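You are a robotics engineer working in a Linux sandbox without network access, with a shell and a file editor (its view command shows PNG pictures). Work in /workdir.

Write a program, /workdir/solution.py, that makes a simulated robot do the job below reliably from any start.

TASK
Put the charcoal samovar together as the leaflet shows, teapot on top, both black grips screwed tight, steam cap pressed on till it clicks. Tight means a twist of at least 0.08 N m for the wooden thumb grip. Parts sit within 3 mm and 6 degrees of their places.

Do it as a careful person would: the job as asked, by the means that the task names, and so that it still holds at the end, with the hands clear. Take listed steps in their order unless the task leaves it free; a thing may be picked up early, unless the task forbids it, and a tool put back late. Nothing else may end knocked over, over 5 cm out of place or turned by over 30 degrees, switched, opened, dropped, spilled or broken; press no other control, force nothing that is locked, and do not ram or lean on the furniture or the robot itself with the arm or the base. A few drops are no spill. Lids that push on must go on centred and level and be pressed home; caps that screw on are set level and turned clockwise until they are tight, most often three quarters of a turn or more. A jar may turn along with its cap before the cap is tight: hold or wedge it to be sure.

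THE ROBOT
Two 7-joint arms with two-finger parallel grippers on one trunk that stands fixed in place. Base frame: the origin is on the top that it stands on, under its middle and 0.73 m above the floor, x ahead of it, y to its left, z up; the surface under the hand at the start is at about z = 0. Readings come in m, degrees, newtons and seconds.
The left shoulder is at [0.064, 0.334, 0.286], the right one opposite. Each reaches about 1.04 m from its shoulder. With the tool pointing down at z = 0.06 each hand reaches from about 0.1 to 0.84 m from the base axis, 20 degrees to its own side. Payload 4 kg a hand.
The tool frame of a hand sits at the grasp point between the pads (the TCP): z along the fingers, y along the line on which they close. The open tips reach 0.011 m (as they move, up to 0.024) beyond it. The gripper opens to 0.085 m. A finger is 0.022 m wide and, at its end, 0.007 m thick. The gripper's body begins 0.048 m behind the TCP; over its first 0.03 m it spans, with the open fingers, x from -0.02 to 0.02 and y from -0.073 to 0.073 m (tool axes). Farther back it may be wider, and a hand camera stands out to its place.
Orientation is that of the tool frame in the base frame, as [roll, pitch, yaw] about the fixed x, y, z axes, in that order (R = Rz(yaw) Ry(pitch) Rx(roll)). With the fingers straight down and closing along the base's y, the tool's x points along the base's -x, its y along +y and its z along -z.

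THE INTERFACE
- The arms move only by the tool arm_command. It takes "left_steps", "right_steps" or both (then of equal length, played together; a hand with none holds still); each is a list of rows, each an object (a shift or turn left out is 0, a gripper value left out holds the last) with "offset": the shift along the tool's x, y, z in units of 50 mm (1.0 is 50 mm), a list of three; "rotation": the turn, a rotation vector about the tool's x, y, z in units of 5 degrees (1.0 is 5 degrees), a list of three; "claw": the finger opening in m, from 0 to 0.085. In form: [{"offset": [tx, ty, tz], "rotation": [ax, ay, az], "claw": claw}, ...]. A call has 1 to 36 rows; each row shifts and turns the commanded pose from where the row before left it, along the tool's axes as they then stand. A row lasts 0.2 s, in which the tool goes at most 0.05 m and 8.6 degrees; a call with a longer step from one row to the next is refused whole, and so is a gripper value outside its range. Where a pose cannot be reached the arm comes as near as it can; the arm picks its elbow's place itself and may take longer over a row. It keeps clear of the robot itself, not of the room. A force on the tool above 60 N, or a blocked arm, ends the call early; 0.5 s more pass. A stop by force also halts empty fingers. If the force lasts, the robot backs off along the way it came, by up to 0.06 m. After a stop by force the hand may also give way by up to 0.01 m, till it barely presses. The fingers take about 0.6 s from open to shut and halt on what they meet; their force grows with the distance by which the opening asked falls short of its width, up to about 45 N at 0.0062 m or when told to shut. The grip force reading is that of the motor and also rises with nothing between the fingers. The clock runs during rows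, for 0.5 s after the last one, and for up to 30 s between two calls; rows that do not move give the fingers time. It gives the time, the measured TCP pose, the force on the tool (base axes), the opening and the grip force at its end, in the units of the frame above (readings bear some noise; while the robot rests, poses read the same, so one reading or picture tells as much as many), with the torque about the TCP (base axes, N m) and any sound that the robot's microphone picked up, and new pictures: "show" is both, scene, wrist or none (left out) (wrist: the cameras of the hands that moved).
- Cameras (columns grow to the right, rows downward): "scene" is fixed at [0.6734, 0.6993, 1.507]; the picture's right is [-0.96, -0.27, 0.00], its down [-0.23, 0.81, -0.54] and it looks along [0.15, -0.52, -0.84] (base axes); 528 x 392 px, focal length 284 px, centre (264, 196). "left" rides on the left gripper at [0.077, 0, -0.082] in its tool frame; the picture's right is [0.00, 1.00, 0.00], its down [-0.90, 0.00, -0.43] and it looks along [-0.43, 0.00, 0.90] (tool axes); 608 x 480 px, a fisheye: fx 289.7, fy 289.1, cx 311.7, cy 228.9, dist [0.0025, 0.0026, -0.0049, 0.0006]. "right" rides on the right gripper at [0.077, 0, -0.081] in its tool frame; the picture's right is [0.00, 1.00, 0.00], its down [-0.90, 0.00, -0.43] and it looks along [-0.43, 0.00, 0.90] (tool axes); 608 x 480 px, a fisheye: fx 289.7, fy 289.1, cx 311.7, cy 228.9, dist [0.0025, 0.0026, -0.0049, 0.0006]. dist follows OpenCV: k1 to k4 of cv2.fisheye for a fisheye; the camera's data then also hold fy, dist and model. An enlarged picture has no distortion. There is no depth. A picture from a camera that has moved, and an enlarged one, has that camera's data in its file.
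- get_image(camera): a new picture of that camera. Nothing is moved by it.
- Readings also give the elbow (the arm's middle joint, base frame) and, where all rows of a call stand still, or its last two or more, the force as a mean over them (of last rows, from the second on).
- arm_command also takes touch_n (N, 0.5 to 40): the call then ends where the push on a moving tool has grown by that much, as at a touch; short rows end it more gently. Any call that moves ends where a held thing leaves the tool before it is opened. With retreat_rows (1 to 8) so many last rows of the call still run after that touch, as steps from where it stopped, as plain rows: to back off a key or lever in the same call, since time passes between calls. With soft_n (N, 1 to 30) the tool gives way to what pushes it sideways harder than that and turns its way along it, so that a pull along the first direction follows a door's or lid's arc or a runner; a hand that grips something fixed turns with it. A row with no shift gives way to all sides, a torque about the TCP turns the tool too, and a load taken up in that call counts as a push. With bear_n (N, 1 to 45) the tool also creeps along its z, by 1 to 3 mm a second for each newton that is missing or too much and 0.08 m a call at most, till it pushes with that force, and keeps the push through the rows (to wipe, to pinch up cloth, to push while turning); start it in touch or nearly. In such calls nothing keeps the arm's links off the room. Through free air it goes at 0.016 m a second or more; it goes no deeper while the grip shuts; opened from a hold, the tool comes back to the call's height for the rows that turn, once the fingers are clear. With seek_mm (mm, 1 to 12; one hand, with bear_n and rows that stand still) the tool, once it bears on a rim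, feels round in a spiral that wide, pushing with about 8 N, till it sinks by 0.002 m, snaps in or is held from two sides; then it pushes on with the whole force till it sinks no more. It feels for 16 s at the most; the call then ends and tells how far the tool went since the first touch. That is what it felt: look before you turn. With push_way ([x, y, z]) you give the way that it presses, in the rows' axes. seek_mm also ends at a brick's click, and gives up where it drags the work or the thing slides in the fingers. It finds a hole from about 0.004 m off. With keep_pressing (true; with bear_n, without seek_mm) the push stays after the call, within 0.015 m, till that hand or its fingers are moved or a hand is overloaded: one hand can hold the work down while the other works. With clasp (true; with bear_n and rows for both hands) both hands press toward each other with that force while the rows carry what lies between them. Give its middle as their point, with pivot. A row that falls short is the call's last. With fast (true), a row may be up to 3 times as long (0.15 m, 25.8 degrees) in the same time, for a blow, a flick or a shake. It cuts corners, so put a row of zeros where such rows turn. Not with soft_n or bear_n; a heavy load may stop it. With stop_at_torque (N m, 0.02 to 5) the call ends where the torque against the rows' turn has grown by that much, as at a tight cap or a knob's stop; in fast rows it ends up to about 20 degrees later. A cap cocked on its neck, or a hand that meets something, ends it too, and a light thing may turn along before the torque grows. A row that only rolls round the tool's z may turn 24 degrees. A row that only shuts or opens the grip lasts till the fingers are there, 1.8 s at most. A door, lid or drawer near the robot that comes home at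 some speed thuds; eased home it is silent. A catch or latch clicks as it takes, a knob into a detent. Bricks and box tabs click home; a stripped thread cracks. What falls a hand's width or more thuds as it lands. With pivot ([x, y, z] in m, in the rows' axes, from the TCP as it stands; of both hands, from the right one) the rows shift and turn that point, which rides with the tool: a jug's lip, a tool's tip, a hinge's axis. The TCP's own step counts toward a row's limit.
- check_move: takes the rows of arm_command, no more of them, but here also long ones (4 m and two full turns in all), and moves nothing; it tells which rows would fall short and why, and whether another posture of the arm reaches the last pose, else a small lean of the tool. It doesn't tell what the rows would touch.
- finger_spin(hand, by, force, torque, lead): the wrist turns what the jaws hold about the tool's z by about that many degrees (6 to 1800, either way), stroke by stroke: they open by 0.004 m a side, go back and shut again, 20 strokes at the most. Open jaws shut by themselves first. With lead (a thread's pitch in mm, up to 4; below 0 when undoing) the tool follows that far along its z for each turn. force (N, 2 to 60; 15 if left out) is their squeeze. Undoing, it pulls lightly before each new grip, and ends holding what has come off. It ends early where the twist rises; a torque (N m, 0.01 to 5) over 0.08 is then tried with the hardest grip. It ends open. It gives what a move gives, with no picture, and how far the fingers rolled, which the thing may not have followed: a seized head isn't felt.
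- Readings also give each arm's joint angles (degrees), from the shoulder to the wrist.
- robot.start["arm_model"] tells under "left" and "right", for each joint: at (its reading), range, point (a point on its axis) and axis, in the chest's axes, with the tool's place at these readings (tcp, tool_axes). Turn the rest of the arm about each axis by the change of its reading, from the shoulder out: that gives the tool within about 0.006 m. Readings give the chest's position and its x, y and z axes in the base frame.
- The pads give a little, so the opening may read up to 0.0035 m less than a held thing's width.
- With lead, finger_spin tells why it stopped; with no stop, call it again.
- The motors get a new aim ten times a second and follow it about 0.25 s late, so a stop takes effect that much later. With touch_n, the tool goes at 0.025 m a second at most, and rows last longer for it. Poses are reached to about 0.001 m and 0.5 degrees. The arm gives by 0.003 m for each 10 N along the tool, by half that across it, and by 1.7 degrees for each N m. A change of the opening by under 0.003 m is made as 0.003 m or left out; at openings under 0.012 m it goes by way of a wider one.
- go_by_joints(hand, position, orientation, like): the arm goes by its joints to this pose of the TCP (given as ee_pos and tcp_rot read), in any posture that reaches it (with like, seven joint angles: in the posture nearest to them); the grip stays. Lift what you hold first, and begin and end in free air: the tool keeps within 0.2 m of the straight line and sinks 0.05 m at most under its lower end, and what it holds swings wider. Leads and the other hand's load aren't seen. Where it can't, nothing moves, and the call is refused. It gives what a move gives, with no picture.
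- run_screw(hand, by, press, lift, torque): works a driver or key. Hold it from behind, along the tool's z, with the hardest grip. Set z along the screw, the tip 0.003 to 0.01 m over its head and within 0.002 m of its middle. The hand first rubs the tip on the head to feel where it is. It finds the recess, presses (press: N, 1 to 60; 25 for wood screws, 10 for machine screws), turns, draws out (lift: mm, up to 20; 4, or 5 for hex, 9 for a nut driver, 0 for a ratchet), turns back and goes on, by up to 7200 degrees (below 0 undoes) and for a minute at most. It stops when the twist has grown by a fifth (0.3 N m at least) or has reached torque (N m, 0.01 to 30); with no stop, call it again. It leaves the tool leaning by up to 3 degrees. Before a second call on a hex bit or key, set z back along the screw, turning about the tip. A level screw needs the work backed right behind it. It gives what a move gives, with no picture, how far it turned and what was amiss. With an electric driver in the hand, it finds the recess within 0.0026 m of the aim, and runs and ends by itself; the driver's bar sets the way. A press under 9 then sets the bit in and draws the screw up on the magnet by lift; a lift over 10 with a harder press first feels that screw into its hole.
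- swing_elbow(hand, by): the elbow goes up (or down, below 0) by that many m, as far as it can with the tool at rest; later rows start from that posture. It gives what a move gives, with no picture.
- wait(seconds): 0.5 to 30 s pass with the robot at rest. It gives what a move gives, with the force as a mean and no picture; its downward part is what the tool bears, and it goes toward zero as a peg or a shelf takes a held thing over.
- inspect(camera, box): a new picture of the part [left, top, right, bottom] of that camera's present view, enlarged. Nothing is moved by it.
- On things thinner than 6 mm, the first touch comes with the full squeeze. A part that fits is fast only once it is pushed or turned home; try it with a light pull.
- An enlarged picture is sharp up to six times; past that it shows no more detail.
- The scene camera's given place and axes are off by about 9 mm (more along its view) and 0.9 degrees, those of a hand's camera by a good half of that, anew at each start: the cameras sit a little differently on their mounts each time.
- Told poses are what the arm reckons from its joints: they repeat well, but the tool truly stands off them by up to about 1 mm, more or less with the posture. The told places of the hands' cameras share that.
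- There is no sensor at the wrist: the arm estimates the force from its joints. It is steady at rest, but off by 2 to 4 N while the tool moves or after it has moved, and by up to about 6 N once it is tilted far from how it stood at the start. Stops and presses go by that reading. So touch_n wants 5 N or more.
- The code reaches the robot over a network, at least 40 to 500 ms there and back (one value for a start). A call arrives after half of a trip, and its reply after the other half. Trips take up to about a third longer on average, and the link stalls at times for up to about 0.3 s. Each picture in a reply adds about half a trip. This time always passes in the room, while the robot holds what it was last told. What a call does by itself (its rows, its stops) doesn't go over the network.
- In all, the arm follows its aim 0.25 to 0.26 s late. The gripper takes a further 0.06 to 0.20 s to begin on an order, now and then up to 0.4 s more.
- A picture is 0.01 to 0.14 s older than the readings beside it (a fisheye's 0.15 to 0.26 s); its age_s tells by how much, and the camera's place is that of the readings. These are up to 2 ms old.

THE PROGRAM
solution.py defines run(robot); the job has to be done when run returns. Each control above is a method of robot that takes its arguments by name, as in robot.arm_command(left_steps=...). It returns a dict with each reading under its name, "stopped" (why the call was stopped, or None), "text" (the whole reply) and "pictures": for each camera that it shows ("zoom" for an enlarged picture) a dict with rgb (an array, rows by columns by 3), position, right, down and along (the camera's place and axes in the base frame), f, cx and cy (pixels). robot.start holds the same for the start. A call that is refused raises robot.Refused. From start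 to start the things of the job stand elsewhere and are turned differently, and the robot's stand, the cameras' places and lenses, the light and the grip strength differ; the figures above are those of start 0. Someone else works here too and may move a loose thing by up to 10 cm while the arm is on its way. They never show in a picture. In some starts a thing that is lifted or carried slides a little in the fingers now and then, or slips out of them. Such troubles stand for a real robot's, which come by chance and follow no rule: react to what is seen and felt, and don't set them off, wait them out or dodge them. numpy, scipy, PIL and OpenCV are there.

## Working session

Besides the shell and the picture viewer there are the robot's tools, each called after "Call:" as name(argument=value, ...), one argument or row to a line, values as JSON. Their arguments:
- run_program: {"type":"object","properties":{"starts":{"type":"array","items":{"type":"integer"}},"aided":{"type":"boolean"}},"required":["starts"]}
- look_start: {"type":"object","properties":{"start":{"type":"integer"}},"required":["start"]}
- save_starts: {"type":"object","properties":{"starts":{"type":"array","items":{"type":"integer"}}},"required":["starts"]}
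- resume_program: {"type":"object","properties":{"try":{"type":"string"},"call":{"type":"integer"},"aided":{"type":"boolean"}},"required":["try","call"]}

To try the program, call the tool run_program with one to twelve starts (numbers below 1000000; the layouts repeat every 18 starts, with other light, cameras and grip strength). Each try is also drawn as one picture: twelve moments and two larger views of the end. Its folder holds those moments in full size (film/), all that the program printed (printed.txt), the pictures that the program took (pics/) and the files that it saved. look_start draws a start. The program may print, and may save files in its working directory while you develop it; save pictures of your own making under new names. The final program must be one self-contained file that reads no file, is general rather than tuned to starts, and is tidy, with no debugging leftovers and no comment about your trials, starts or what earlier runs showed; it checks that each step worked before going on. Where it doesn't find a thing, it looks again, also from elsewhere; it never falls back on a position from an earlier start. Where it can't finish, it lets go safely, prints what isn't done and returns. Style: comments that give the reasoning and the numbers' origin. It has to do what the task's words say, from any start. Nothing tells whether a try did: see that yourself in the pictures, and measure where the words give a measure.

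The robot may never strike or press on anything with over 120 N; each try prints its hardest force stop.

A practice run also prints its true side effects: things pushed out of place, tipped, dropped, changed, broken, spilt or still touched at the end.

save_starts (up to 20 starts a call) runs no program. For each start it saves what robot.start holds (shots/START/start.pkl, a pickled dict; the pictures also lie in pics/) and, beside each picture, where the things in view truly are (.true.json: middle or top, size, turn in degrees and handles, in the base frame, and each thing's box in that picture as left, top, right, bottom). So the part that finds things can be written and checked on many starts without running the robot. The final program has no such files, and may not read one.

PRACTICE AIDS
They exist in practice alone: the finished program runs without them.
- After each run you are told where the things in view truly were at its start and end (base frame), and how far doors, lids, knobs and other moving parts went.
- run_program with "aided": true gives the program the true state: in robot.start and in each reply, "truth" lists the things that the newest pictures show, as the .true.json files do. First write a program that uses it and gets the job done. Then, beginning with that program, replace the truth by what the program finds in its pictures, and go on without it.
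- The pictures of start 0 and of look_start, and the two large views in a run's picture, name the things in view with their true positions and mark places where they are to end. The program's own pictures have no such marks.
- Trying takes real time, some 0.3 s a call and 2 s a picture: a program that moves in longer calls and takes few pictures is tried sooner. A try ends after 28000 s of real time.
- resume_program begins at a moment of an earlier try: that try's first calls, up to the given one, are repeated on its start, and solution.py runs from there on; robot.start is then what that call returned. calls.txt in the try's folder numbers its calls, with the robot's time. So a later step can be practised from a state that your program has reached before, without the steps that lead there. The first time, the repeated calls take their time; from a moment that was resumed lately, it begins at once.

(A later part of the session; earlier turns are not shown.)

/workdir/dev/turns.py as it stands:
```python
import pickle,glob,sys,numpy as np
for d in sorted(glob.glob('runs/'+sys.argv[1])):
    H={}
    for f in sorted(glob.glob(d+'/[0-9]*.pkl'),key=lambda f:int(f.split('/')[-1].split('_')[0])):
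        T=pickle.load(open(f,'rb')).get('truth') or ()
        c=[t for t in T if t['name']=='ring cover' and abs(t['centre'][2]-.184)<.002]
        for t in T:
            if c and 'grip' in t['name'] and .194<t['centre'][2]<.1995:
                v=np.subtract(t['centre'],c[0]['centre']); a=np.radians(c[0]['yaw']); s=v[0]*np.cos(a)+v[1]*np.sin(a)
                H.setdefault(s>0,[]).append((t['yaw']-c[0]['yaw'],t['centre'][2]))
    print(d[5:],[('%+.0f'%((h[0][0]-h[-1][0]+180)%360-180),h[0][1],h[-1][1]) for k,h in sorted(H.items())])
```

Call:
run_program(
  starts=[108,109,110,111,112,113,115,116,118,120,121,125],
  aided=true,
)

```text
start 108: the program ran to its end; ended at 1145 s after 498 calls; force stops 0; side effects: none; picture: runs/044_start108/film.png
truly, at the start (base frame, m): charcoal samovar middle [0.456, -0.103, 0.112], turned 135.0 degrees; tap key middle [0.663, -0.083, 0.042], turned -48.0 degrees; ring cover middle [0.615, -0.321, 0.025], turned -44.0 degrees; chimney damper middle [0.731, -0.213, 0.025], turned -117.0 degrees; teapot crown middle [0.595, 0.001, 0.035], turned -75.0 degrees; brewing teapot middle [0.218, -0.003, 0.045], turned 83.0 degrees; leaf infuser middle [0.187, 0.269, 0.031], turned -49.0 degrees; teapot cover middle [0.367, 0.19, 0.027], turned -37.0 degrees; wooden thumb grip middle [0.617, -0.13, 0.025], turned -60.0 degrees; wooden thumb grip middle [0.7, -0.109, 0.025], turned -17.0 degrees; steam cap middle [0.67, -0.201, 0.021], turned -177.0 degrees; samovar leaflet middle [0.35, -0.463, 0.133], turned 147.0 degrees; samovar board middle [0.48, -0.078, 0.018], turned 135.0 degrees
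truly, at the end (base frame, m): charcoal samovar middle [0.456, -0.103, 0.112], turned 135.0 degrees; tap key middle [0.504, -0.054, 0.12], turned -45.0 degrees; ring cover middle [0.435, -0.125, 0.184], turned 135.0 degrees; chimney damper middle [0.435, -0.124, 0.217], turned -117.0 degrees; teapot crown middle [0.435, -0.125, 0.22], turned -75.0 degrees; brewing teapot middle [0.436, -0.125, 0.27], turned 135.0 degrees; leaf infuser middle [0.435, -0.124, 0.285], turned -49.0 degrees; teapot cover middle [0.435, -0.125, 0.311], turned -34.0 degrees; wooden thumb grip middle [0.474, -0.164, 0.196], turned -91.0 degrees; wooden thumb grip middle [0.396, -0.087, 0.196], turned -62.0 degrees; steam cap middle [0.474, -0.086, 0.192], turned 177.0 degrees; samovar leaflet middle [0.35, -0.463, 0.133], turned 147.0 degrees
['The samovar is put together.', 'END t1145 cpu 213']

start 109: the program ran to its end; ended at 1151 s after 526 calls; force stops 0; side effects: none; picture: runs/044_start109/film.png
truly, at the start (base frame, m): charcoal samovar middle [0.404, -0.016, 0.112], turned -127.0 degrees; tap key middle [0.714, -0.054, 0.042], turned -102.0 degrees; ring cover middle [0.573, -0.245, 0.025], turned -143.0 degrees; chimney damper middle [0.627, -0.055, 0.025], turned -20.0 degrees; teapot crown middle [0.6, 0.12, 0.035], turned 171.0 degrees; brewing teapot middle [0.29, 0.17, 0.045], turned 30.0 degrees; leaf infuser middle [0.226, 0.398, 0.025], turned -34.0 degrees; teapot cover middle [0.207, 0.28, 0.027], turned 86.0 degrees; wooden thumb grip middle [0.798, -0.317, 0.025], turned -160.0 degrees; wooden thumb grip middle [0.764, -0.367, 0.025], turned -82.0 degrees; steam cap middle [0.683, -0.287, 0.021], turned 18.0 degrees; samovar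 leaflet middle [0.439, -0.441, 0.133], turned 133.0 degrees; samovar board middle [0.494, -0.002, 0.018], turned 132.0 degrees
truly, at the end (base frame, m): charcoal samovar middle [0.404, -0.017, 0.112], turned -126.0 degrees; tap key middle [0.348, 0.022, 0.12], turned -126.0 degrees; ring cover middle [0.429, -0.034, 0.184], turned -125.0 degrees; teapot crown middle [0.429, -0.035, 0.22], turned 165.0 degrees; brewing teapot middle [0.429, -0.035, 0.27], turned -125.0 degrees; leaf infuser middle [0.429, -0.035, 0.285], turned -39.0 degrees; teapot cover middle [0.429, -0.035, 0.311], turned 80.0 degrees; wooden thumb grip middle [0.397, -0.079, 0.196], turned -135.0 degrees; wooden thumb grip middle [0.461, 0.01, 0.196], turned -88.0 degrees; steam cap middle [0.384, -0.002, 0.192], turned 12.0 degrees; samovar leaflet middle [0.439, -0.441, 0.133], turned 133.0 degrees
['The samovar is put together.', 'END t1151 cpu 211']

start 110: the simulator could not run this start; take another

start 111: the program ran to its end; ended at 1306 s after 578 calls; force stops 0; side effects: none; picture: runs/044_start111/film.png
truly, at the start (base frame, m): charcoal samovar middle [0.429, -0.048, 0.112], turned 137.0 degrees; tap key middle [0.608, -0.376, 0.02], turned -47.0 degrees; ring cover middle [0.587, -0.196, 0.025], turned -115.0 degrees; chimney damper middle [0.742, -0.084, 0.025], turned 149.0 degrees; teapot crown middle [0.283, 0.351, 0.035], turned 149.0 degrees; brewing teapot middle [0.231, 0.061, 0.045], turned -156.0 degrees; leaf infuser middle [0.353, 0.237, 0.031], turned -33.0 degrees; teapot cover middle [0.519, 0.13, 0.027], turned -144.0 degrees; wooden thumb grip middle [0.759, -0.238, 0.025], turned 63.0 degrees; wooden thumb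 grip middle [0.844, -0.208, 0.025], turned -109.0 degrees; steam cap middle [0.455, -0.292, 0.01], turned 59.0 degrees; samovar board middle [0.453, -0.023, 0.018], turned 137.0 degrees; samovar leaflet middle [0.485, -0.484, 0.133], turned 131.0 degrees
truly, at the end (base frame, m): charcoal samovar middle [0.429, -0.048, 0.112], turned 137.0 degrees; tap key middle [0.477, 0.001, 0.12], turned -43.0 degrees; ring cover middle [0.408, -0.071, 0.184], turned 137.0 degrees; chimney damper middle [0.409, -0.071, 0.217], turned 151.0 degrees; teapot crown middle [0.409, -0.07, 0.22], turned 150.0 degrees; brewing teapot middle [0.409, -0.069, 0.27], turned 136.0 degrees; leaf infuser middle [0.408, -0.069, 0.285], turned -47.0 degrees; teapot cover middle [0.408, -0.07, 0.311], turned -144.0 degrees; wooden thumb grip middle [0.448, -0.109, 0.196], turned 4.0 degrees; wooden thumb grip middle [0.367, -0.034, 0.196], turned -135.0 degrees; steam cap middle [0.445, -0.031, 0.192], turned -129.0 degrees; samovar leaflet middle [0.485, -0.484, 0.133], turned 132.0 degrees
['The samovar is put together.', 'END t1306 cpu 227']

start 112: the program ran to its end; ended at 1127 s after 512 calls; force stops 0; side effects: none; picture: runs/044_start112/film.png
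truly, at the start (base frame, m): charcoal samovar middle [0.453, -0.069, 0.112], turned -139.0 degrees; tap key middle [0.511, 0.072, 0.042], turned 117.0 degrees; ring cover middle [0.592, -0.248, 0.025], turned 56.0 degrees; chimney damper middle [0.518, -0.355, 0.019], turned 28.0 degrees; teapot crown middle [0.353, 0.093, 0.035], turned 92.0 degrees; brewing teapot middle [0.188, 0.034, 0.045], turned 157.0 degrees; leaf infuser middle [0.426, 0.228, 0.025], turned 77.0 degrees; teapot cover middle [0.138, 0.268, 0.027], turned -131.0 degrees; wooden thumb grip middle [0.672, -0.342, 0.025], turned 88.0 degrees; wooden thumb grip middle [0.674, -0.05, 0.025], turned -107.0 degrees; steam cap middle [0.594, -0.404, 0.021], turned -132.0 degrees; samovar leaflet middle [0.437, -0.487, 0.133], turned 139.0 degrees; samovar board middle [0.439, -0.036, 0.018], turned 136.0 degrees
truly, at the end (base frame, m): charcoal samovar middle [0.453, -0.071, 0.112], turned -139.0 degrees; tap key middle [0.408, -0.019, 0.12], turned 41.0 degrees; ring cover middle [0.473, -0.094, 0.184], turned -140.0 degrees; teapot crown middle [0.473, -0.094, 0.22], turned 90.0 degrees; brewing teapot middle [0.473, -0.094, 0.27], turned -140.0 degrees; leaf infuser middle [0.473, -0.094, 0.285], turned 80.0 degrees; teapot cover middle [0.473, -0.094, 0.311], turned -135.0 degrees; wooden thumb grip middle [0.515, -0.058, 0.196], turned 82.0 degrees; wooden thumb grip middle [0.431, -0.13, 0.196], turned -111.0 degrees; steam cap middle [0.437, -0.052, 0.192], turned -121.0 degrees; samovar leaflet middle [0.437, -0.487, 0.133], turned 139.0 degrees
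['The samovar is put together.', 'END t1127 cpu 208']

start 113: the program ran to its end; ended at 1224 s after 495 calls; force stops 0; side effects: none; picture: runs/044_start113/film.png
truly, at the start (base frame, m): charcoal samovar middle [0.525, -0.004, 0.112], turned 132.0 degrees; tap key middle [0.573, -0.276, 0.042], turned 136.0 degrees; ring cover middle [0.757, -0.18, 0.025], turned 7.0 degrees; chimney damper middle [0.625, -0.345, 0.025], turned 121.0 degrees; teapot crown middle [0.415, 0.104, 0.035], turned -53.0 degrees; brewing teapot middle [0.28, 0.141, 0.045], turned 74.0 degrees; leaf infuser middle [0.391, 0.25, 0.031], turned -135.0 degrees; teapot cover middle [0.165, 0.294, 0.027], turned -165.0 degrees; wooden thumb grip middle [0.699, -0.426, 0.025], turned 165.0 degrees; wooden thumb grip middle [0.433, -0.332, 0.011], turned 93.0 degrees; steam cap middle [0.771, -0.361, 0.021], turned 58.0 degrees; samovar leaflet middle [0.415, -0.548, 0.133], turned 148.0 degrees; samovar board middle [0.464, -0.033, 0.018], turned 134.0 degrees
truly, at the end (base frame, m): charcoal samovar middle [0.525, -0.003, 0.112], turned 132.0 degrees; tap key middle [0.577, 0.043, 0.12], turned 133.0 degrees; ring cover middle [0.503, -0.025, 0.184], turned 132.0 degrees; chimney damper middle [0.502, -0.024, 0.217], turned 119.0 degrees; teapot crown middle [0.503, -0.024, 0.22], turned -55.0 degrees; brewing teapot middle [0.503, -0.024, 0.27], turned 132.0 degrees; leaf infuser middle [0.502, -0.024, 0.285], turned -136.0 degrees; teapot cover middle [0.502, -0.023, 0.311], turned 162.0 degrees; wooden thumb grip middle [0.539, -0.066, 0.196], turned 163.0 degrees; wooden thumb grip middle [0.466, 0.016, 0.196], turned 36.0 degrees; steam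 cap middle [0.544, 0.012, 0.192], turned 69.0 degrees; samovar leaflet middle [0.415, -0.548, 0.133], turned 148.0 degrees
['The samovar is put together.', 'END t1224 cpu 207']

start 115: the program ran to its end; ended at 1328 s after 545 calls; force stops 0; side effects: none; picture: runs/044_start115/film.png
truly, at the start (base frame, m): charcoal samovar middle [0.488, -0.152, 0.112], turned -141.0 degrees; tap key middle [0.658, -0.022, 0.042], turned -120.0 degrees; ring cover middle [0.636, -0.306, 0.025], turned 133.0 degrees; chimney damper middle [0.674, -0.468, 0.025], turned 66.0 degrees; teapot crown middle [0.235, 0.14, 0.035], turned -166.0 degrees; brewing teapot middle [0.315, -0.023, 0.045], turned 155.0 degrees; leaf infuser middle [0.44, 0.216, 0.031], turned -135.0 degrees; teapot cover middle [0.548, 0.053, 0.027], turned 76.0 degrees; wooden thumb grip middle [0.803, -0.21, 0.025], turned 106.0 degrees; wooden thumb grip middle [0.866, -0.277, 0.025], turned 174.0 degrees; steam cap middle [0.723, -0.101, 0.021], turned -95.0 degrees; samovar leaflet middle [0.447, -0.474, 0.133], turned 130.0 degrees; samovar board middle [0.515, -0.097, 0.018], turned 133.0 degrees
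truly, at the end (base frame, m): charcoal samovar middle [0.488, -0.152, 0.112], turned -141.0 degrees; tap key middle [0.444, -0.098, 0.12], turned -141.0 degrees; ring cover middle [0.507, -0.176, 0.184], turned -142.0 degrees; teapot crown middle [0.507, -0.176, 0.22], turned -172.0 degrees; brewing teapot middle [0.506, -0.175, 0.27], turned -141.0 degrees; leaf infuser middle [0.505, -0.177, 0.285], turned -141.0 degrees; teapot cover middle [0.548, 0.053, 0.027], turned 76.0 degrees; wooden thumb grip middle [0.55, -0.142, 0.196], turned 178.0 degrees; samovar leaflet middle [0.447, -0.474, 0.133], turned 130.0 degrees; samovar board middle [0.515, -0.097, 0.018], turned 133.0 degrees
['leaf infuser: no grasp is within reach', 'END t1328 cpu 362']

start 116: the program ran to its end; ended at 1378 s after 579 calls; force stops 0; side effects: none; picture: runs/044_start116/film.png
truly, at the start (base frame, m): charcoal samovar middle [0.429, -0.068, 0.112], turned 134.0 degrees; tap key middle [0.391, -0.283, 0.008], turned 129.0 degrees; ring cover middle [0.597, -0.215, 0.025], turned -147.0 degrees; chimney damper middle [0.796, -0.335, 0.025], turned 166.0 degrees; teapot crown middle [0.434, 0.157, 0.035], turned 45.0 degrees; brewing teapot middle [0.23, 0.012, 0.045], turned 139.0 degrees; leaf infuser middle [0.306, 0.09, 0.031], turned 36.0 degrees; teapot cover middle [0.153, 0.168, 0.027], turned 59.0 degrees; wooden thumb grip middle [0.694, -0.29, 0.025], turned -100.0 degrees; wooden thumb grip middle [0.736, -0.381, 0.025], turned 127.0 degrees; steam cap middle [0.63, -0.056, 0.021], turned -123.0 degrees; samovar leaflet middle [0.365, -0.49, 0.133], turned 128.0 degrees; samovar board middle [0.454, -0.044, 0.018], turned 134.0 degrees
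truly, at the end (base frame, m): charcoal samovar middle [0.429, -0.067, 0.112], turned 134.0 degrees; tap key middle [0.478, -0.019, 0.12], turned 134.0 degrees; ring cover middle [0.407, -0.089, 0.184], turned 134.0 degrees; teapot crown middle [0.407, -0.089, 0.22], turned 43.0 degrees; brewing teapot middle [0.407, -0.09, 0.27], turned 135.0 degrees; leaf infuser middle [0.407, -0.089, 0.285], turned 36.0 degrees; teapot cover middle [0.407, -0.088, 0.311], turned 58.0 degrees; wooden thumb grip middle [0.445, -0.129, 0.196], turned -56.0 degrees; wooden thumb grip middle [0.369, -0.049, 0.196], turned 95.0 degrees; steam cap middle [0.447, -0.051, 0.192], turned -60.0 degrees; samovar leaflet middle [0.365, -0.49, 0.133], turned 128.0 degrees
['The samovar is put together.', 'END t1378 cpu 244']

start 118: the program ran to its end; ended at 1231 s after 534 calls; force stops 0; side effects: none; picture: runs/044_start118/film.png
truly, at the start (base frame, m): charcoal samovar middle [0.457, -0.019, 0.112], turned 64.0 degrees; tap key middle [0.533, -0.318, 0.042], turned 127.0 degrees; ring cover middle [0.63, -0.217, 0.025], turned 33.0 degrees; chimney damper middle [0.684, -0.425, 0.025], turned 31.0 degrees; teapot crown middle [0.156, 0.204, 0.035], turned -14.0 degrees; brewing teapot middle [0.254, 0.076, 0.045], turned -152.0 degrees; leaf infuser middle [0.347, 0.177, 0.031], turned 87.0 degrees; teapot cover middle [0.384, 0.261, 0.027], turned -147.0 degrees; wooden thumb grip middle [0.735, -0.295, 0.025], turned -111.0 degrees; wooden thumb grip middle [0.804, -0.311, 0.025], turned -142.0 degrees; steam cap middle [0.78, -0.39, 0.009], turned -86.0 degrees; samovar leaflet middle [0.454, -0.541, 0.133], turned 147.0 degrees; samovar board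 middle [0.457, -0.031, 0.018], turned 136.0 degrees
truly, at the end (base frame, m): charcoal samovar middle [0.457, -0.019, 0.112], turned 64.0 degrees; tap key middle [0.519, -0.048, 0.12], turned -116.0 degrees; ring cover middle [0.429, -0.007, 0.184], turned 65.0 degrees; teapot crown middle [0.429, -0.006, 0.22], turned -9.0 degrees; brewing teapot middle [0.428, -0.006, 0.27], turned 64.0 degrees; leaf infuser middle [0.428, -0.006, 0.285], turned 92.0 degrees; teapot cover middle [0.428, -0.007, 0.311], turned -143.0 degrees; wooden thumb grip middle [0.406, -0.056, 0.196], turned -46.0 degrees; wooden thumb grip middle [0.453, 0.043, 0.196], turned -137.0 degrees; steam cap middle [0.479, -0.03, 0.192], turned 115.0 degrees; samovar leaflet middle [0.454, -0.541, 0.133], turned 147.0 degrees
['The samovar is put together.', 'END t1231 cpu 212']

start 120: the simulator could not run this start; take another

start 121: the program ran to its end; ended at 1331 s after 525 calls; force stops 0; side effects: none; picture: runs/044_start121/film.png
truly, at the start (base frame, m): charcoal samovar middle [0.432, -0.063, 0.112], turned 135.0 degrees; tap key middle [0.769, -0.333, 0.042], turned -152.0 degrees; ring cover middle [0.583, -0.244, 0.025], turned 135.0 degrees; chimney damper middle [0.834, -0.225, 0.025], turned -144.0 degrees; teapot crown middle [0.284, 0.332, 0.035], turned -178.0 degrees; brewing teapot middle [0.287, 0.117, 0.045], turned 146.0 degrees; leaf infuser middle [0.506, 0.095, 0.031], turned 20.0 degrees; teapot cover middle [0.462, 0.209, 0.021], turned -24.0 degrees; wooden thumb grip middle [0.719, -0.22, 0.025], turned 100.0 degrees; wooden thumb grip middle [0.771, -0.244, 0.025], turned -32.0 degrees; steam cap middle [0.404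, -0.262, 0.009], turned 114.0 degrees; samovar board middle [0.456, -0.039, 0.018], turned 135.0 degrees; samovar leaflet middle [0.404, -0.526, 0.133], turned 134.0 degrees
truly, at the end (base frame, m): charcoal samovar middle [0.432, -0.063, 0.112], turned 135.0 degrees; tap key middle [0.481, -0.014, 0.12], turned 135.0 degrees; ring cover middle [0.41, -0.085, 0.184], turned 135.0 degrees; teapot crown middle [0.411, -0.084, 0.22], turned -176.0 degrees; brewing teapot middle [0.41, -0.085, 0.27], turned 136.0 degrees; leaf infuser middle [0.41, -0.084, 0.285], turned 22.0 degrees; teapot cover middle [0.411, -0.085, 0.311], turned -37.0 degrees; wooden thumb grip middle [0.449, -0.123, 0.196], turned 102.0 degrees; wooden thumb grip middle [0.371, -0.046, 0.196], turned -75.0 degrees; steam cap middle [0.449, -0.046, 0.192], turned -9.0 degrees; samovar leaflet middle [0.404, -0.526, 0.133], turned 134.0 degrees
['The samovar is put together.', 'END t1331 cpu 220']

start 125: the simulator could not run this start; take another
```

```bash
cd /workdir; sh dev/lg.sh 044 | head -300; python dev/turns.py '044_*'
```

```text
== /workdir/runs/044_start108/log.txt
t88 bearings, fix ['[-0.2  1.2 -8.6] [-0.5 -0.3  0.5]', '[-3.5 -9.8 -2.9] [ 0.4 -0.  -0.2]'] ['[-0.5  0.4  0. ] [0.  0.  0.3]', '[-0.3 -0.9  0. ] [0.  0.  0.5]']
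t269 tap key right cost 1.77 w 4 lean 0 tip [ 0.  0. 51.] seat
  LOAD MOVED [ 0.3 -0.1 -4.2] [-0.1 -0.4 -0.1]  TRUE [ 0. -0.  1.] tilt 1/0 dyaw -180
    key aside 0.2 up 0.3 ang 0.1 due 0.2
t333 ring cover right cost 1.41 w 50 lean 0 tip [-0.  0. 14.] seat
    cover aside 0.4 up -0.1 ang 0.1 due 0.4
t386 left thumb grip right cost 1.41 w 23 lean 0 tip [-0. -0. 11.] seat
    grip aside 0.9 up 2.8 ang 0.8 due 0.5
    t 533.4 right STOP twist ['fingers rolled: 42.0'] F [-0.1, 0.6, 0.6] op 0.0343
t548 right thumb grip right cost 1.61 w 23 lean 0 tip [-0. -0. 11.] seat
  sink True [-0.1  1.   6.7] F [2.0, 0.5, 0.2] op 22.8
    grip aside 0.4 up 2.5 ang 0.3 due 0.6
    t 701.9 right STOP twist ['fingers rolled: 41.0'] F [1.5, -0.3, 0.0] op 0.0343
t717 steam cap right cost 2.01 w 16 lean 0 tip [-0.  0.  3.] seat
    cap aside 0.5 up 1.1 ang 0.2 due 2.2
    t 792.7 right STOP  ['heard: snap'] F [-2.5, -1.9, 29.8] op 0.0
    cover aside 0.6 up 0.1 ang 0.0 due 0.6
t851 chimney damper right cost 1.59 w 14 lean 0 tip [-0. -0. 14.] seat
    damper aside 0.5 up 0.4 ang 0.1 due 0.5
t897 teapot crown right cost 1.00 w 58 lean 0 tip [-0. -0. 34.] seat
    crown aside 0.5 up -0.2 ang 0.1 due 0.5
t948 brewing teapot right cost 1.12 w 10 lean 0 tip [-60.   0.  19.] seat
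    teapot aside 0.5 up -0.0 ang 0.1 due 0.6
t1001 leaf infuser right cost 4.22 w 51 lean 0 tip [-0.  0. 32.] seat
  elbow right [ 0.22 -0.08  0.59] -> [ 0.18 -0.08  0.6 ] lean 1
    infuser aside 0.6 up 0.7 ang 0.2 due 0.9
t1056 teapot cover right cost 1.41 w 14 lean 0 tip [-0.  0. 18.] seat
  LOAD MOVED [-0.  -0.5 -2.3] [-1. -0. -0.]  TRUE [ 0. -1.  1.] tilt 1/1
    cover aside 0.7 up 0.2 ang 0.3 due 0.6
The samovar is put together.
END t1145 cpu 213
empty spots 2
== /workdir/runs/044_start109/log.txt
t116 bearings, fix ['[ 8.  -2.3 -0. ] [-0.  -0.1  0.2]', '[ 1.3 -2.1 -0.9] [ 0.1  0.8 -0.2]'] ['[-0.8  0.2  0. ] [0.  0.  0.3]', '[-0.6  0.4  0. ] [ 0.   0.  -0.4]']
  t217 028_spot FOUND af infuser 0.83 1185 TRUE [-0. -0. -0.] tilt 26/26
t282 tap key right cost 2.62 w 4 lean 10 tip [ 1. -0. 51.] seat
    key aside 0.7 up 0.4 ang 0.2 due 0.7
t333 ring cover right cost 1.40 w 50 lean 0 tip [ 0.  0. 14.] seat
    cover aside 0.4 up -0.0 ang 0.1 due 0.4
t377 left thumb grip right cost 1.67 w 23 lean 10 tip [ 1.  1. 12.] seat
    grip aside 0.4 up 2.9 ang 0.8 due 0.4
    t 517.9 right STOP twist ['fingers rolled: 53.0'] F [0.5, 0.1, 1.7] op 0.0345
t531 right thumb grip right cost 1.69 w 23 lean 10 tip [ 1. -0. 12.] seat
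    grip aside 0.5 up 2.3 ang 0.5 due 2.9
    t 669.4 right STOP twist ['fingers rolled: 42.0'] F [1.4, -0.5, 0.8] op 0.0345
t683 steam cap right cost 2.02 w 16 lean 0 tip [-0. -0.  3.] seat
    cap aside 0.3 up 0.9 ang 0.6 due 4.2
    t 752.4 right STOP  ['heard: snap'] F [-2.1, -4.2, 24.9] op 0.0
    cover aside 0.6 up -0.3 ang 0.1 due 0.6
t837 chimney damper right cost 1.53 w 14 lean 0 tip [-0.  0. 14.] seat
  109_chimney_damper sh 0.42 len 1578 d [-0.4 -0.1  0.5] [-0.2  0.   0. ] TRUE [ 0. -0. -0.] tilt 0/0
    damper aside 0.5 up 0.3 ang 0.2 due 0.5
t883 teapot crown left cost 1.05 w 58 lean 0 tip [-0.  0. 34.] seat
    crown aside 0.2 up 0.1 ang 0.1 due 0.2
t932 brewing teapot left cost 1.21 w 10 lean 10 tip [-61.   0.  19.] seat
  LOAD MOVED [-1.5  0.2 -2.1] [0.1 2.4 0.1]  TRUE [-0. -1. -0.] tilt 2/2 dyaw -0
    teapot aside 0.2 up -0.3 ang 0.3 due 0.3
t978 leaf infuser left cost 4.19 w 51 lean 21 tip [-2.  0. 33.] REST
  132_examine_leaf_infuser anew 0.85 1582 d [-0.7  0.3  0.2] [0.6 0.7 0. ] TRUE [-0. -0. -0.] tilt 25/25
  sink False [ 1.3 -0.4  0.3] F [-0.8, 0.6, 6.2] op 50.8
t1017 leaf infuser left cost 4.30 w 51 lean 0 tip [-0.  0. 32.] seat
    infuser aside 0.5 up 0.0 ang 0.1 due 0.5
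t1066 teapot cover right cost 1.53 w 14 lean 0 tip [-0.  0. 18.] seat
  elbow right [ 0.23 -0.1   0.59] -> [ 0.18 -0.09  0.61] lean 0
    cover aside 0.4 up 0.5 ang 0.1 due 0.7
The samovar is put together.
END t1151 cpu 211
empty spots 2
== /workdir/runs/044_start110/log.txt
empty spots 0
== /workdir/runs/044_start111/log.txt
t97 bearings, fix ['[-5.4  2.9  2. ] [ 0.  -0.1  0.5]', '[ 5.7  4.6 16.2] [ 0.  -0.3  0.1]'] ['[-0.6  1.1  0. ] [ 0.   0.  -0.4]', '[0.7 0.  0. ] [0.  0.  0.5]']
  t103 018_spot FOUND tap key 0.74 739 | steam cap 0.55 156 TRUE [-0.  0. -0.] tilt 100/101 dyaw 180
  t103 019_spot FOUND steam cap 0.81 314 | thumb grip 0.50 108 TRUE [ 0. -0. -0.] tilt 151/151
t299 tap key right cost 9.31 w 35 lean 30 tip [ 0.  0. 32.] REST
  045_examine_tap_key anew 0.79 976 d [-0.1 -0.2 -0.5] [ 0.3  0.1 -0.6] TRUE [-1. -0. -0.] tilt 101/101 dyaw 180
  elbow right [ 0.36 -0.5   0.52] -> [ 0.37 -0.41  0.56] lean 35
  elbow right [ 0.38 -0.57  0.41] -> [ 0.41 -0.46  0.47] lean 70
t349 tap key right cost 2.19 w 4 lean 0 tip [ 0.  0. 51.] seat
  056_tap_key sh 0.46 len 965 d [-0.7  0.2  0.1] [-0.5  0.5 -0.2] TRUE [ 0. -1. -0.] tilt 1/0 dyaw -179
    key aside 0.9 up 0.1 ang 0.8 due 0.9
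t398 ring cover right cost 1.39 w 50 lean 0 tip [ 0.  0. 14.] seat
    cover aside 0.8 up -0.1 ang 0.2 due 0.8
t454 left thumb grip right cost 1.66 w 23 lean 10 tip [ 1.  1. 12.] seat
  077_left_thumb_grip sh 0.42 len 1213 d [ 0.6 -0.1 -0. ] [ 0.5 -0.3  0. ] TRUE [ 1. -1. -0.] tilt 1/0
    grip aside 0.6 up 2.3 ang 0.6 due 1.4
    t 593.8 right STOP twist ['fingers rolled: 41.0'] F [1.5, -2.0, -2.8] op 0.0345
t608 right thumb grip right cost 2.20 w 23 lean 20 tip [ 2.  0. 13.] seat
  082_examine_right_thumb_grip anew 0.82 880 d [-0.1  0.   0. ] [-0. -0. -0.] TRUE [ 396. -101. -171.] tilt 0/0
    grip aside 0.6 up 1.9 ang 0.3 due 0.7
    t 745.5 right STOP  ['fingers rolled: 70.0'] F [1.9, -0.2, -1.4] op 0.0335
    t 760.8 right STOP twist ['fingers rolled: 2.0'] F [1.6, -2.7, 1.2] op 0.0345
t775 steam cap right cost 4.11 w 16 lean 2 tip [-1. -3.  6.] REST
  094_examine_steam_cap anew 0.78 726 d [ 0.1 -0.4 -0.1] [ 2.8 -1.1 -0. ] TRUE [ 0. -0. -0.] tilt 154/151
  LOAD MOVED [ 0.5 -0.3 -0.6] [-5.   1.4 -0. ]  TRUE [ 0. -1.  1.] tilt 149/151
  097_examine_steam_cap anew 0.78 745 d [-2.  -1.8 -3. ] [-15.4   5.1  -0.7] TRUE [-0.  0.  0.] tilt 90/90
t810 steam cap left cost 5.37 w 16 lean 60 tip [1. 4. 1.] REST
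  elbow left [ 0.06 -0.06  0.45] -> [ 0.14 -0.03  0.48] lean 61
  098_examine_steam_cap anew 0.79 518 d [ 0.  -0.  -0.7] [-0.2  0.1 -0. ] TRUE [1. 0. 0.] tilt 90/90
t865 steam cap right cost 2.04 w 16 lean 0 tip [-0. -0.  3.] seat
    cap aside 0.2 up 1.3 ang 0.4 due 1.2
    t 946.4 right STOP  ['heard: snap'] F [-1.3, -2.2, 30.5] op 0.0
    cover aside 0.3 up 0.0 ang 0.1 due 0.3
t1007 chimney damper right cost 1.83 w 14 lean 10 tip [ 6.  2. 15.] seat
  129_chimney_damper sh 0.43 len 1562 d [-0.1 -0.4  0.2] [ 0.1 -0.   0. ] TRUE [-0. -1. -0.] tilt 0/0
    damper aside 0.6 up 0.2 ang 0.2 due 0.6
t1053 teapot crown right cost 1.22 w 58 lean 10 tip [ 0.  1. 34.] seat
    crown aside 0.3 up -0.4 ang 0.3 due 0.3
t1107 brewing teapot right cost 1.63 w 10 lean 0 tip [-60.   0.  19.] seat
  elbow right [ 0.25 -0.16  0.62] -> [ 0.22 -0.14  0.63] lean 0
    teapot aside 0.9 up 0.5 ang 0.1 due 1.3
t1164 leaf infuser left cost 4.15 w 51 lean 0 tip [-0. -0. 32.] seat
    infuser aside 0.3 up -0.1 ang 0.2 due 1.6
t1225 teapot cover left cost 1.40 w 14 lean 0 tip [-0. -0. 18.] seat
    cover aside 1.4 up -0.0 ang 0.1 due 0.4
The samovar is put together.
END t1306 cpu 227
empty spots 6
== /workdir/runs/044_start112/log.txt
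t111 bearings, fix ['[-1.2 -1.5 -0.7] [ 0.8 -0.3  0. ]', '[-2.5  5.3 -0.2] [ 0.1 -0.2 -0.5]'] ['[0.4 0.4 0. ] [0.  0.  0.4]', '[ 0.8 -1.2  0. ] [0.  0.  0.2]']
  t184 024_spot FOUND ney damper 0.71 501 TRUE [ 0. -1. -0.] tilt 38/38
  t265 032_spot FOUND af infuser 0.82 1093 TRUE [ 0. -1. -0.] tilt 25/25
t265 tap key right cost 1.92 w 4 lean 0 tip [-0.  0. 51.] seat
    key aside 1.0 up -0.0 ang 0.3 due 1.0
t334 ring cover right cost 1.40 w 50 lean 0 tip [ 0.  0. 14.] seat
    cover aside 0.4 up 0.0 ang 0.2 due 0.4
t386 left thumb grip right cost 1.42 w 23 lean 0 tip [-0. -0. 11.] seat
    grip aside 0.4 up 2.5 ang 0.1 due 0.5
    t 519.3 right STOP twist ['fingers rolled: 47.0'] F [1.3, -0.9, -0.3] op 0.0344
t533 right thumb grip right cost 1.45 w 23 lean 0 tip [-0. -0. 11.] seat
  070_right_thumb_grip sh 0.41 len 1030 d [-0.  -0.2 -0.3] [0.3 0.3 0. ] TRUE [-0.  0. -0.] tilt 0/0
    grip aside 0.4 up 2.3 ang 0.4 due 1.6
    t 661.9 right STOP  ['fingers rolled: 70.0'] F [1.1, 0.3, -0.3] op 0.0344
    t 677.1 right STOP twist ['fingers rolled: 2.0'] F [0.2, 0.5, -1.1] op 0.0344
t690 steam cap right cost 2.00 w 16 lean 0 tip [-0.  0.  3.] seat
    cap aside 0.6 up 1.3 ang 0.7 due 4.9
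    t 759.2 right STOP  ['heard: snap'] F [-4.0, -3.7, 25.4] op 0.0
    cover aside 0.8 up -0.1 ang 0.2 due 0.8
  093_tap_key sh 0.43 len 531 d [-0.7 -0.3  0. ] [0.  0.  0.2] TRUE [-0. -0. -0.] tilt 0/0 dyaw 0
  096_tap_key sh 0.44 len 537 d [-0.1  0.8  0. ] [0.  0.  0.1] TRUE [-1. -0. -0.] tilt 0/0 dyaw -0
t843 chimney damper right cost 2.41 w 14 lean 18 tip [-5. -8. 17.] seat
  098_examine_chimney_damper anew 0.78 1170 d [-0.7  0.1  0.1] [-1.7  1.4  0. ] TRUE [-0.  0.  0.] tilt 36/36
    damper aside 0.5 up 0.7 ang 0.1 due 0.5
t886 teapot crown right cost 1.00 w 58 lean 0 tip [-0. -0. 34.] seat
  elbow right [ 0.27 -0.18  0.62] -> [ 0.26 -0.17  0.62] lean 0
  elbow right [ 0.27 -0.15  0.61] -> [ 0.24 -0.14  0.61] lean 0
    crown aside 0.7 up 0.1 ang 0.1 due 0.7
t937 brewing teapot left cost 1.62 w 10 lean 0 tip [-60.   0.  19.] seat
  elbow left [0.22 0.25 0.67] -> [0.2  0.24 0.67] lean 0
  elbow left [0.21 0.21 0.66] -> [0.18 0.2  0.67] lean 0
    teapot aside 1.0 up -0.3 ang 0.3 due 0.4
t992 leaf infuser left cost 5.04 w 51 lean 25 tip [-0. -0. 32.] seat
  127_examine_leaf_infuser anew 0.85 1660 d [ 0.4 -0.1  0. ] [ 0.3 -0.3 -0. ] TRUE [-0. -1. -0.] tilt 24/24
    infuser aside 0.3 up -0.0 ang 0.1 due 0.6
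t1047 teapot cover right cost 2.01 w 14 lean 10 tip [-0.  0. 19.] seat
    cover aside 0.4 up 0.1 ang 0.1 due 0.8
  147_tap_key sh 0.41 len 503 d [ 0.4 -0.1  0. ] [ 0.   0.  -0.1] TRUE [-0. -0. -0.] tilt 0/0 dyaw -0
The samovar is put together.
END t1127 cpu 208
empty spots 2
== /workdir/runs/044_start113/log.txt
t128 bearings, fix ['[ 5.   1.1 -5.1] [-0.3  0.2  0.1]', '[ 0.9 -5.7  1.2] [ 0.2 -0.4 -0.4]'] ['[ 2.  -1.5  0. ] [0.  0.  0.4]', '[ 0.6 -1.4  0. ] [ 0.   0.  -0.3]']
  t308 032_spot FOUND thumb grip 0.65 221 | steam cap 0.34 1 TRUE [0. 1. 0.] tilt 72/72
t322 tap key right cost 1.77 w 4 lean 0 tip [ 0.  0. 51.] seat
    key aside 0.5 up 0.5 ang 0.7 due 0.5
t374 ring cover right cost 1.65 w 50 lean 10 tip [ 3. -2. 16.] seat
  LOAD MOVED [-0.2  0.1 -2.6] [-0.2 -0.2 -0.6]  TRUE [-0.  0.  0.] tilt 0/0 dyaw -0
  sink True [-0.1 -1.4 -0.4] F [-0.1, -0.6, -0.6] op 50.0
    cover aside 0.3 up -0.2 ang 0.1 due 0.3
t429 left thumb grip right cost 1.45 w 23 lean 0 tip [-0.  0. 11.] seat
    grip aside 0.6 up 2.2 ang 0.1 due 0.5
    t 580.8 right STOP twist ['fingers rolled: 53.0'] F [1.9, -1.2, 0.3] op 0.0344
t595 right thumb grip right cost 4.11 w 23 lean 42 tip [-1. -2. 10.] seat
  065_examine_right_thumb_grip anew 0.83 779 d [-0.5  0.  -1.2] [-0.7 -0.3 -0. ] TRUE [-1.  0.  0.] tilt 73/72
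  072_right_thumb_grip sh 0.48 len 1216 d [-0.9  0.5 -0.2] [0.2 1.4 0. ] TRUE [ 0.  0. -1.] tilt 2/0
    grip aside 1.3 up 1.3 ang 1.5 due 1.8
    t 744.6 right STOP twist ['fingers rolled: 32.0'] F [1.1, -1.0, -1.0] op 0.0344
t760 steam cap right cost 2.26 w 16 lean 10 tip [ 0. -0.  5.] seat
    cap aside 0.1 up 1.0 ang 0.3 due 3.4
    t 838.5 right STOP  ['heard: snap'] F [-1.5, -3.9, 23.6] op 0.0
    cover aside 0.6 up -0.2 ang 0.2 due 0.6
t903 chimney damper right cost 1.54 w 14 lean 0 tip [-0. -0. 14.] seat
    damper aside 0.6 up -0.0 ang 0.2 due 0.6
t953 teapot crown right cost 1.29 w 58 lean 10 tip [ 0. -0. 34.] seat
    crown aside 0.2 up -0.0 ang 0.3 due 0.2
t1005 brewing teapot right cost 1.08 w 10 lean 1 tip [-60.   0.  19.] seat
  elbow right [ 0.25 -0.19  0.64] -> [ 0.19 -0.17  0.65] lean 1
  LOAD MOVED [-1.4  0.5 -3.1] [ 0.4  3.4 -0.1]  TRUE [-1.  0. -0.] tilt 4/4 dyaw 0
    teapot aside 0.2 up 0.6 ang 0.3 due 0.5
t1058 leaf infuser left cost 4.17 w 51 lean 0 tip [-0. -0. 32.] seat
    infuser aside 0.3 up -0.1 ang 0.1 due 0.2
t1122 teapot cover right cost 1.89 w 14 lean 10 tip [-0. -0. 19.] seat
    cover aside 0.9 up 0.5 ang 0.1 due 0.8
The samovar is put together.
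END t1224 cpu 207
empty spots 2
== /workdir/runs/044_start115/log.txt
  013_samovar_body sh 0.78 len 2543 d [-0.9  1.5 -6.8] [0.5 0.4 0. ] TRUE [ 3.2 -0.7] 1
t83 bearings, fix ['[-0.2 -5.8 -2.4] [ 0.2  0.3 -0.4]', '[ 0.8  4.4 -5.9] [ 0.5 -0.6 -0. ]'] ['[1.1 0.6 0. ] [0.  0.  0.3]', '[ 0.5 -0.2  0. ] [0.  0.  0.4]']
t334 tap key right cost 1.76 w 4 lean 0 tip [-0.  0. 51.] seat
    t 355.1 right STOP stopped in row 8 (right hand): the held thing left the tool; the commanded pose is now the [] F [1.0, -0.7, -0.7] op 0.0
tap key: the right arm was stopped (stopped in row 8 (right hand): the held thing left the tool; the commanded pose is now the measured one)
    key aside 228.2 up -78.0 ang 0.0 due 228.2
t370 tap key right cost 1.77 w 4 lean 0 tip [-0.  0. 51.] seat
  064_tap_key sh 0.42 len 863 d [-0.7  0.3  1.4] [ 0.  -0.1 -0. ] TRUE [-0.  1.  1.] tilt 0/0 dyaw -180
    key aside 0.7 up 1.3 ang 0.1 due 0.7
t414 ring cover right cost 1.39 w 50 lean 0 tip [ 0.  0. 14.] seat
    cover aside 0.4 up -0.2 ang 0.1 due 0.4
t465 left thumb grip right cost 2.25 w 23 lean 20 tip [ 2. -0. 13.] seat
  LOAD MOVED [ 1.6 -0.7 -1.3] [-0.3 -1.4  0.1]  TRUE [-0.  1.  0.] tilt 1/0
    grip aside 0.1 up 2.6 ang 0.9 due 0.5
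    t 600.1 right STOP twist ['fingers rolled: 53.0'] F [0.0, 1.0, -0.4] op 0.0345
t614 right thumb grip right cost 1.72 w 23 lean 10 tip [ 1.  0. 12.] seat
    grip aside 0.7 up 2.1 ang 0.9 due 3.8
    t 750.5 right STOP twist ['fingers rolled: 42.0'] F [0.2, -0.1, 0.1] op 0.0345
t765 steam cap right cost 2.19 w 16 lean 0 tip [-0. -0.  3.] seat
    cap aside 0.3 up 0.8 ang 0.4 due 7.1
    t 834.6 right STOP  ['heard: snap'] F [-5.9, -3.4, 24.2] op 0.0
    cover aside 0.7 up 0.1 ang 0.0 due 0.7
  117_tap_key sh 0.49 len 568 d [ 0.5 -0.2  0. ] [ 0.  0. -0.] TRUE [-1.  0. -0.] tilt 0/0 dyaw -180
t894 chimney damper right cost 1.57 w 14 lean 0 tip [-0. -0. 14.] seat
  123_samovar_body sh 0.45 len 778 d [-0.2  0.2 -0. ] [ 0.  0. -0.] TRUE [-0.3 -0.4] 0
    damper aside 0.2 up 0.2 ang 0.3 due 0.2
t941 teapot crown right cost 1.04 w 58 lean 0 tip [-0. -0. 34.] seat
  elbow right [ 0.24 -0.18  0.63] -> [ 0.19 -0.16  0.65] lean 1
    crown aside 0.7 up -0.0 ang 0.1 due 0.7
t991 brewing teapot right cost 2.05 w 10 lean 0 tip [-60.   0.  19.] seat
    teapot aside 1.3 up 0.5 ang 0.3 due 1.1
t1055 leaf infuser right cost 4.19 w 51 lean 0 tip [-0.  0. 32.] seat
    infuser aside 2.0 up 0.1 ang 0.1 due 2.4
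    infuser aside 2.1 up -0.1 ang 0.2 due 2.4
    infuser aside 2.0 up 0.1 ang 0.1 due 2.5
    infuser aside 2.0 up 0.1 ang 0.1 due 2.5
leaf infuser: it sits 2.0 mm aside, 0.1 mm high and 0 degrees askew
t1119 NO PLAN leaf infuser
  slanted 0 []
leaf infuser: no grasp is within reach
t1143 NO PLAN leaf infuser
  slanted 0 []
leaf infuser: no grasp is within reach
t1162 NO PLAN leaf infuser
  slanted 0 []
leaf infuser: no grasp is within reach
t1185 NO PLAN leaf infuser
  slanted 0 []
leaf infuser: no grasp is within reach
t1209 NO PLAN leaf infuser
  slanted 0 []
leaf infuser: no grasp is within reach
t1230 NO PLAN leaf infuser
  slanted 0 []
leaf infuser: no grasp is within reach
t1254 NO PLAN leaf infuser
  slanted 0 []
leaf infuser: no grasp is within reach
t1272 NO PLAN leaf infuser
  slanted 0 []
leaf infuser: no grasp is within reach
t1291 NO PLAN leaf infuser
  slanted 0 []
leaf infuser: no grasp is within reach
t1309 NO PLAN leaf infuser
  slanted 0 []
leaf infuser: no grasp is within reach
t1328 NO PLAN leaf infuser
  slanted 0 []
leaf infuser: no grasp is within reach
END t1328 cpu 362
empty spots 10
== /workdir/runs/044_start116/log.txt
t100 bearings, fix ['[  0.5  -2.6 -11. ] [ 0.2 -0.2  0.2]', '[ 4.7 -3.8  5.6] [0.  0.1 0.3]'] ['[0.6 1.1 0. ] [0.  0.  0.4]', '[-0.   0.2  0. ] [0.  0.  0.1]']
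  t107 021_spot FOUND tap key 0.65 453 | apot crown 0.40 106 TRUE [ 0. -1. -0.] tilt 100/101 dyaw 0
t374 tap key right cost 3.43 w 35 lean 1 tip [ 0.  3. 39.] REST
  046_examine_tap_key anew 0.73 993 d [0.1 0.  0.1] [-0.1  0.  -0.3] TRUE [-0. -1. -0.] tilt 101/101 dyaw 0
  049_examine_tap_key anew 0.70 919 d [-0.1 -0.1  0.4] [-0.3  0.4  0.3] TRUE [-0. -0. -0.] tilt 100/101 dyaw -0
t431 tap key right cost 8.63 w 35 lean 40 tip [-0. -1. 32.] REST
  elbow right [ 0.22 -0.06  0.56] -> [ 0.2  -0.05  0.57] lean 16
  050_examine_tap_key anew 0.72 818 d [ 0.3  0.2 -0.8] [-0.  -0.1  0.3] TRUE [ 0.  1. -0.] tilt 101/101 dyaw -0
  elbow right [ 0.27 -0.11  0.58] -> [ 0.18 -0.08  0.6 ] lean 24
  elbow right [ 0.32 -0.12  0.54] -> [ 0.24 -0.08  0.57] lean 34
t491 tap key right cost 1.72 w 4 lean 0 tip [-0.  0. 51.] seat
  elbow right [ 0.09 -0.    0.55] -> [ 0.11 -0.01  0.55] lean 8
  061_tap_key sh 0.45 len 937 d [ 0.1  0.8 -0.3] [ 0.6  0.5 -0.2] TRUE [-1. -1. -1.] tilt 1/0 dyaw 0
    key aside 1.1 up -0.7 ang 0.6 due 1.1
t544 ring cover right cost 1.36 w 50 lean 0 tip [ 0.  0. 14.] seat
    cover aside 0.5 up -0.1 ang 0.3 due 0.5
t594 left thumb grip right cost 1.45 w 23 lean 0 tip [-0. -0. 11.] seat
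    grip aside 0.5 up 2.7 ang 0.1 due 0.3
    t 734.6 right STOP twist ['fingers rolled: 42.0'] F [1.8, -0.4, -0.1] op 0.0348
t749 right thumb grip right cost 1.47 w 23 lean 0 tip [-0. -0. 11.] seat
    grip aside 0.3 up 2.4 ang 0.3 due 1.1
    t 899.1 right STOP twist ['fingers rolled: 42.0'] F [0.8, -1.5, 0.3] op 0.0348
t914 steam cap right cost 2.06 w 16 lean 0 tip [ 0. -0.  3.] seat
steam cap: the fingers did not close on it
t941 steam cap right cost 2.08 w 16 lean 0 tip [ 0. -0.  3.] seat
  101_examine_steam_cap anew 0.00 -0 GONE
steam cap: it is no longer where it was
    cap aside 112.3 up -171.1 ang 0.0 due 113.1
t958 steam cap right cost 2.05 w 16 lean 0 tip [-0.  0.  3.] seat
044_start108 [('+0', 0.198, 0.196), ('-1', 0.198, 0.196)]
044_start109 [('+1', 0.198, 0.196), ('+0', 0.198, 0.196)]
044_start110 []
044_start111 [('+0', 0.198, 0.196), ('-1', 0.198, 0.196)]
044_start112 [('+0', 0.198, 0.196), ('-1', 0.198, 0.196)]
044_start113 [('+1', 0.198, 0.196), ('-1', 0.198, 0.196)]
044_start115 [('+0', 0.198, 0.196), ('+0', 0.198, 0.196)]
044_start116 [('-1', 0.198, 0.196), ('+0', 0.198, 0.196)]
044_start118 [('+0', 0.198, 0.196), ('+1', 0.198, 0.196)]
044_start120 []
044_start121 [('-1', 0.198, 0.196), ('-2', 0.198, 0.196)]
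044_start125 []
```

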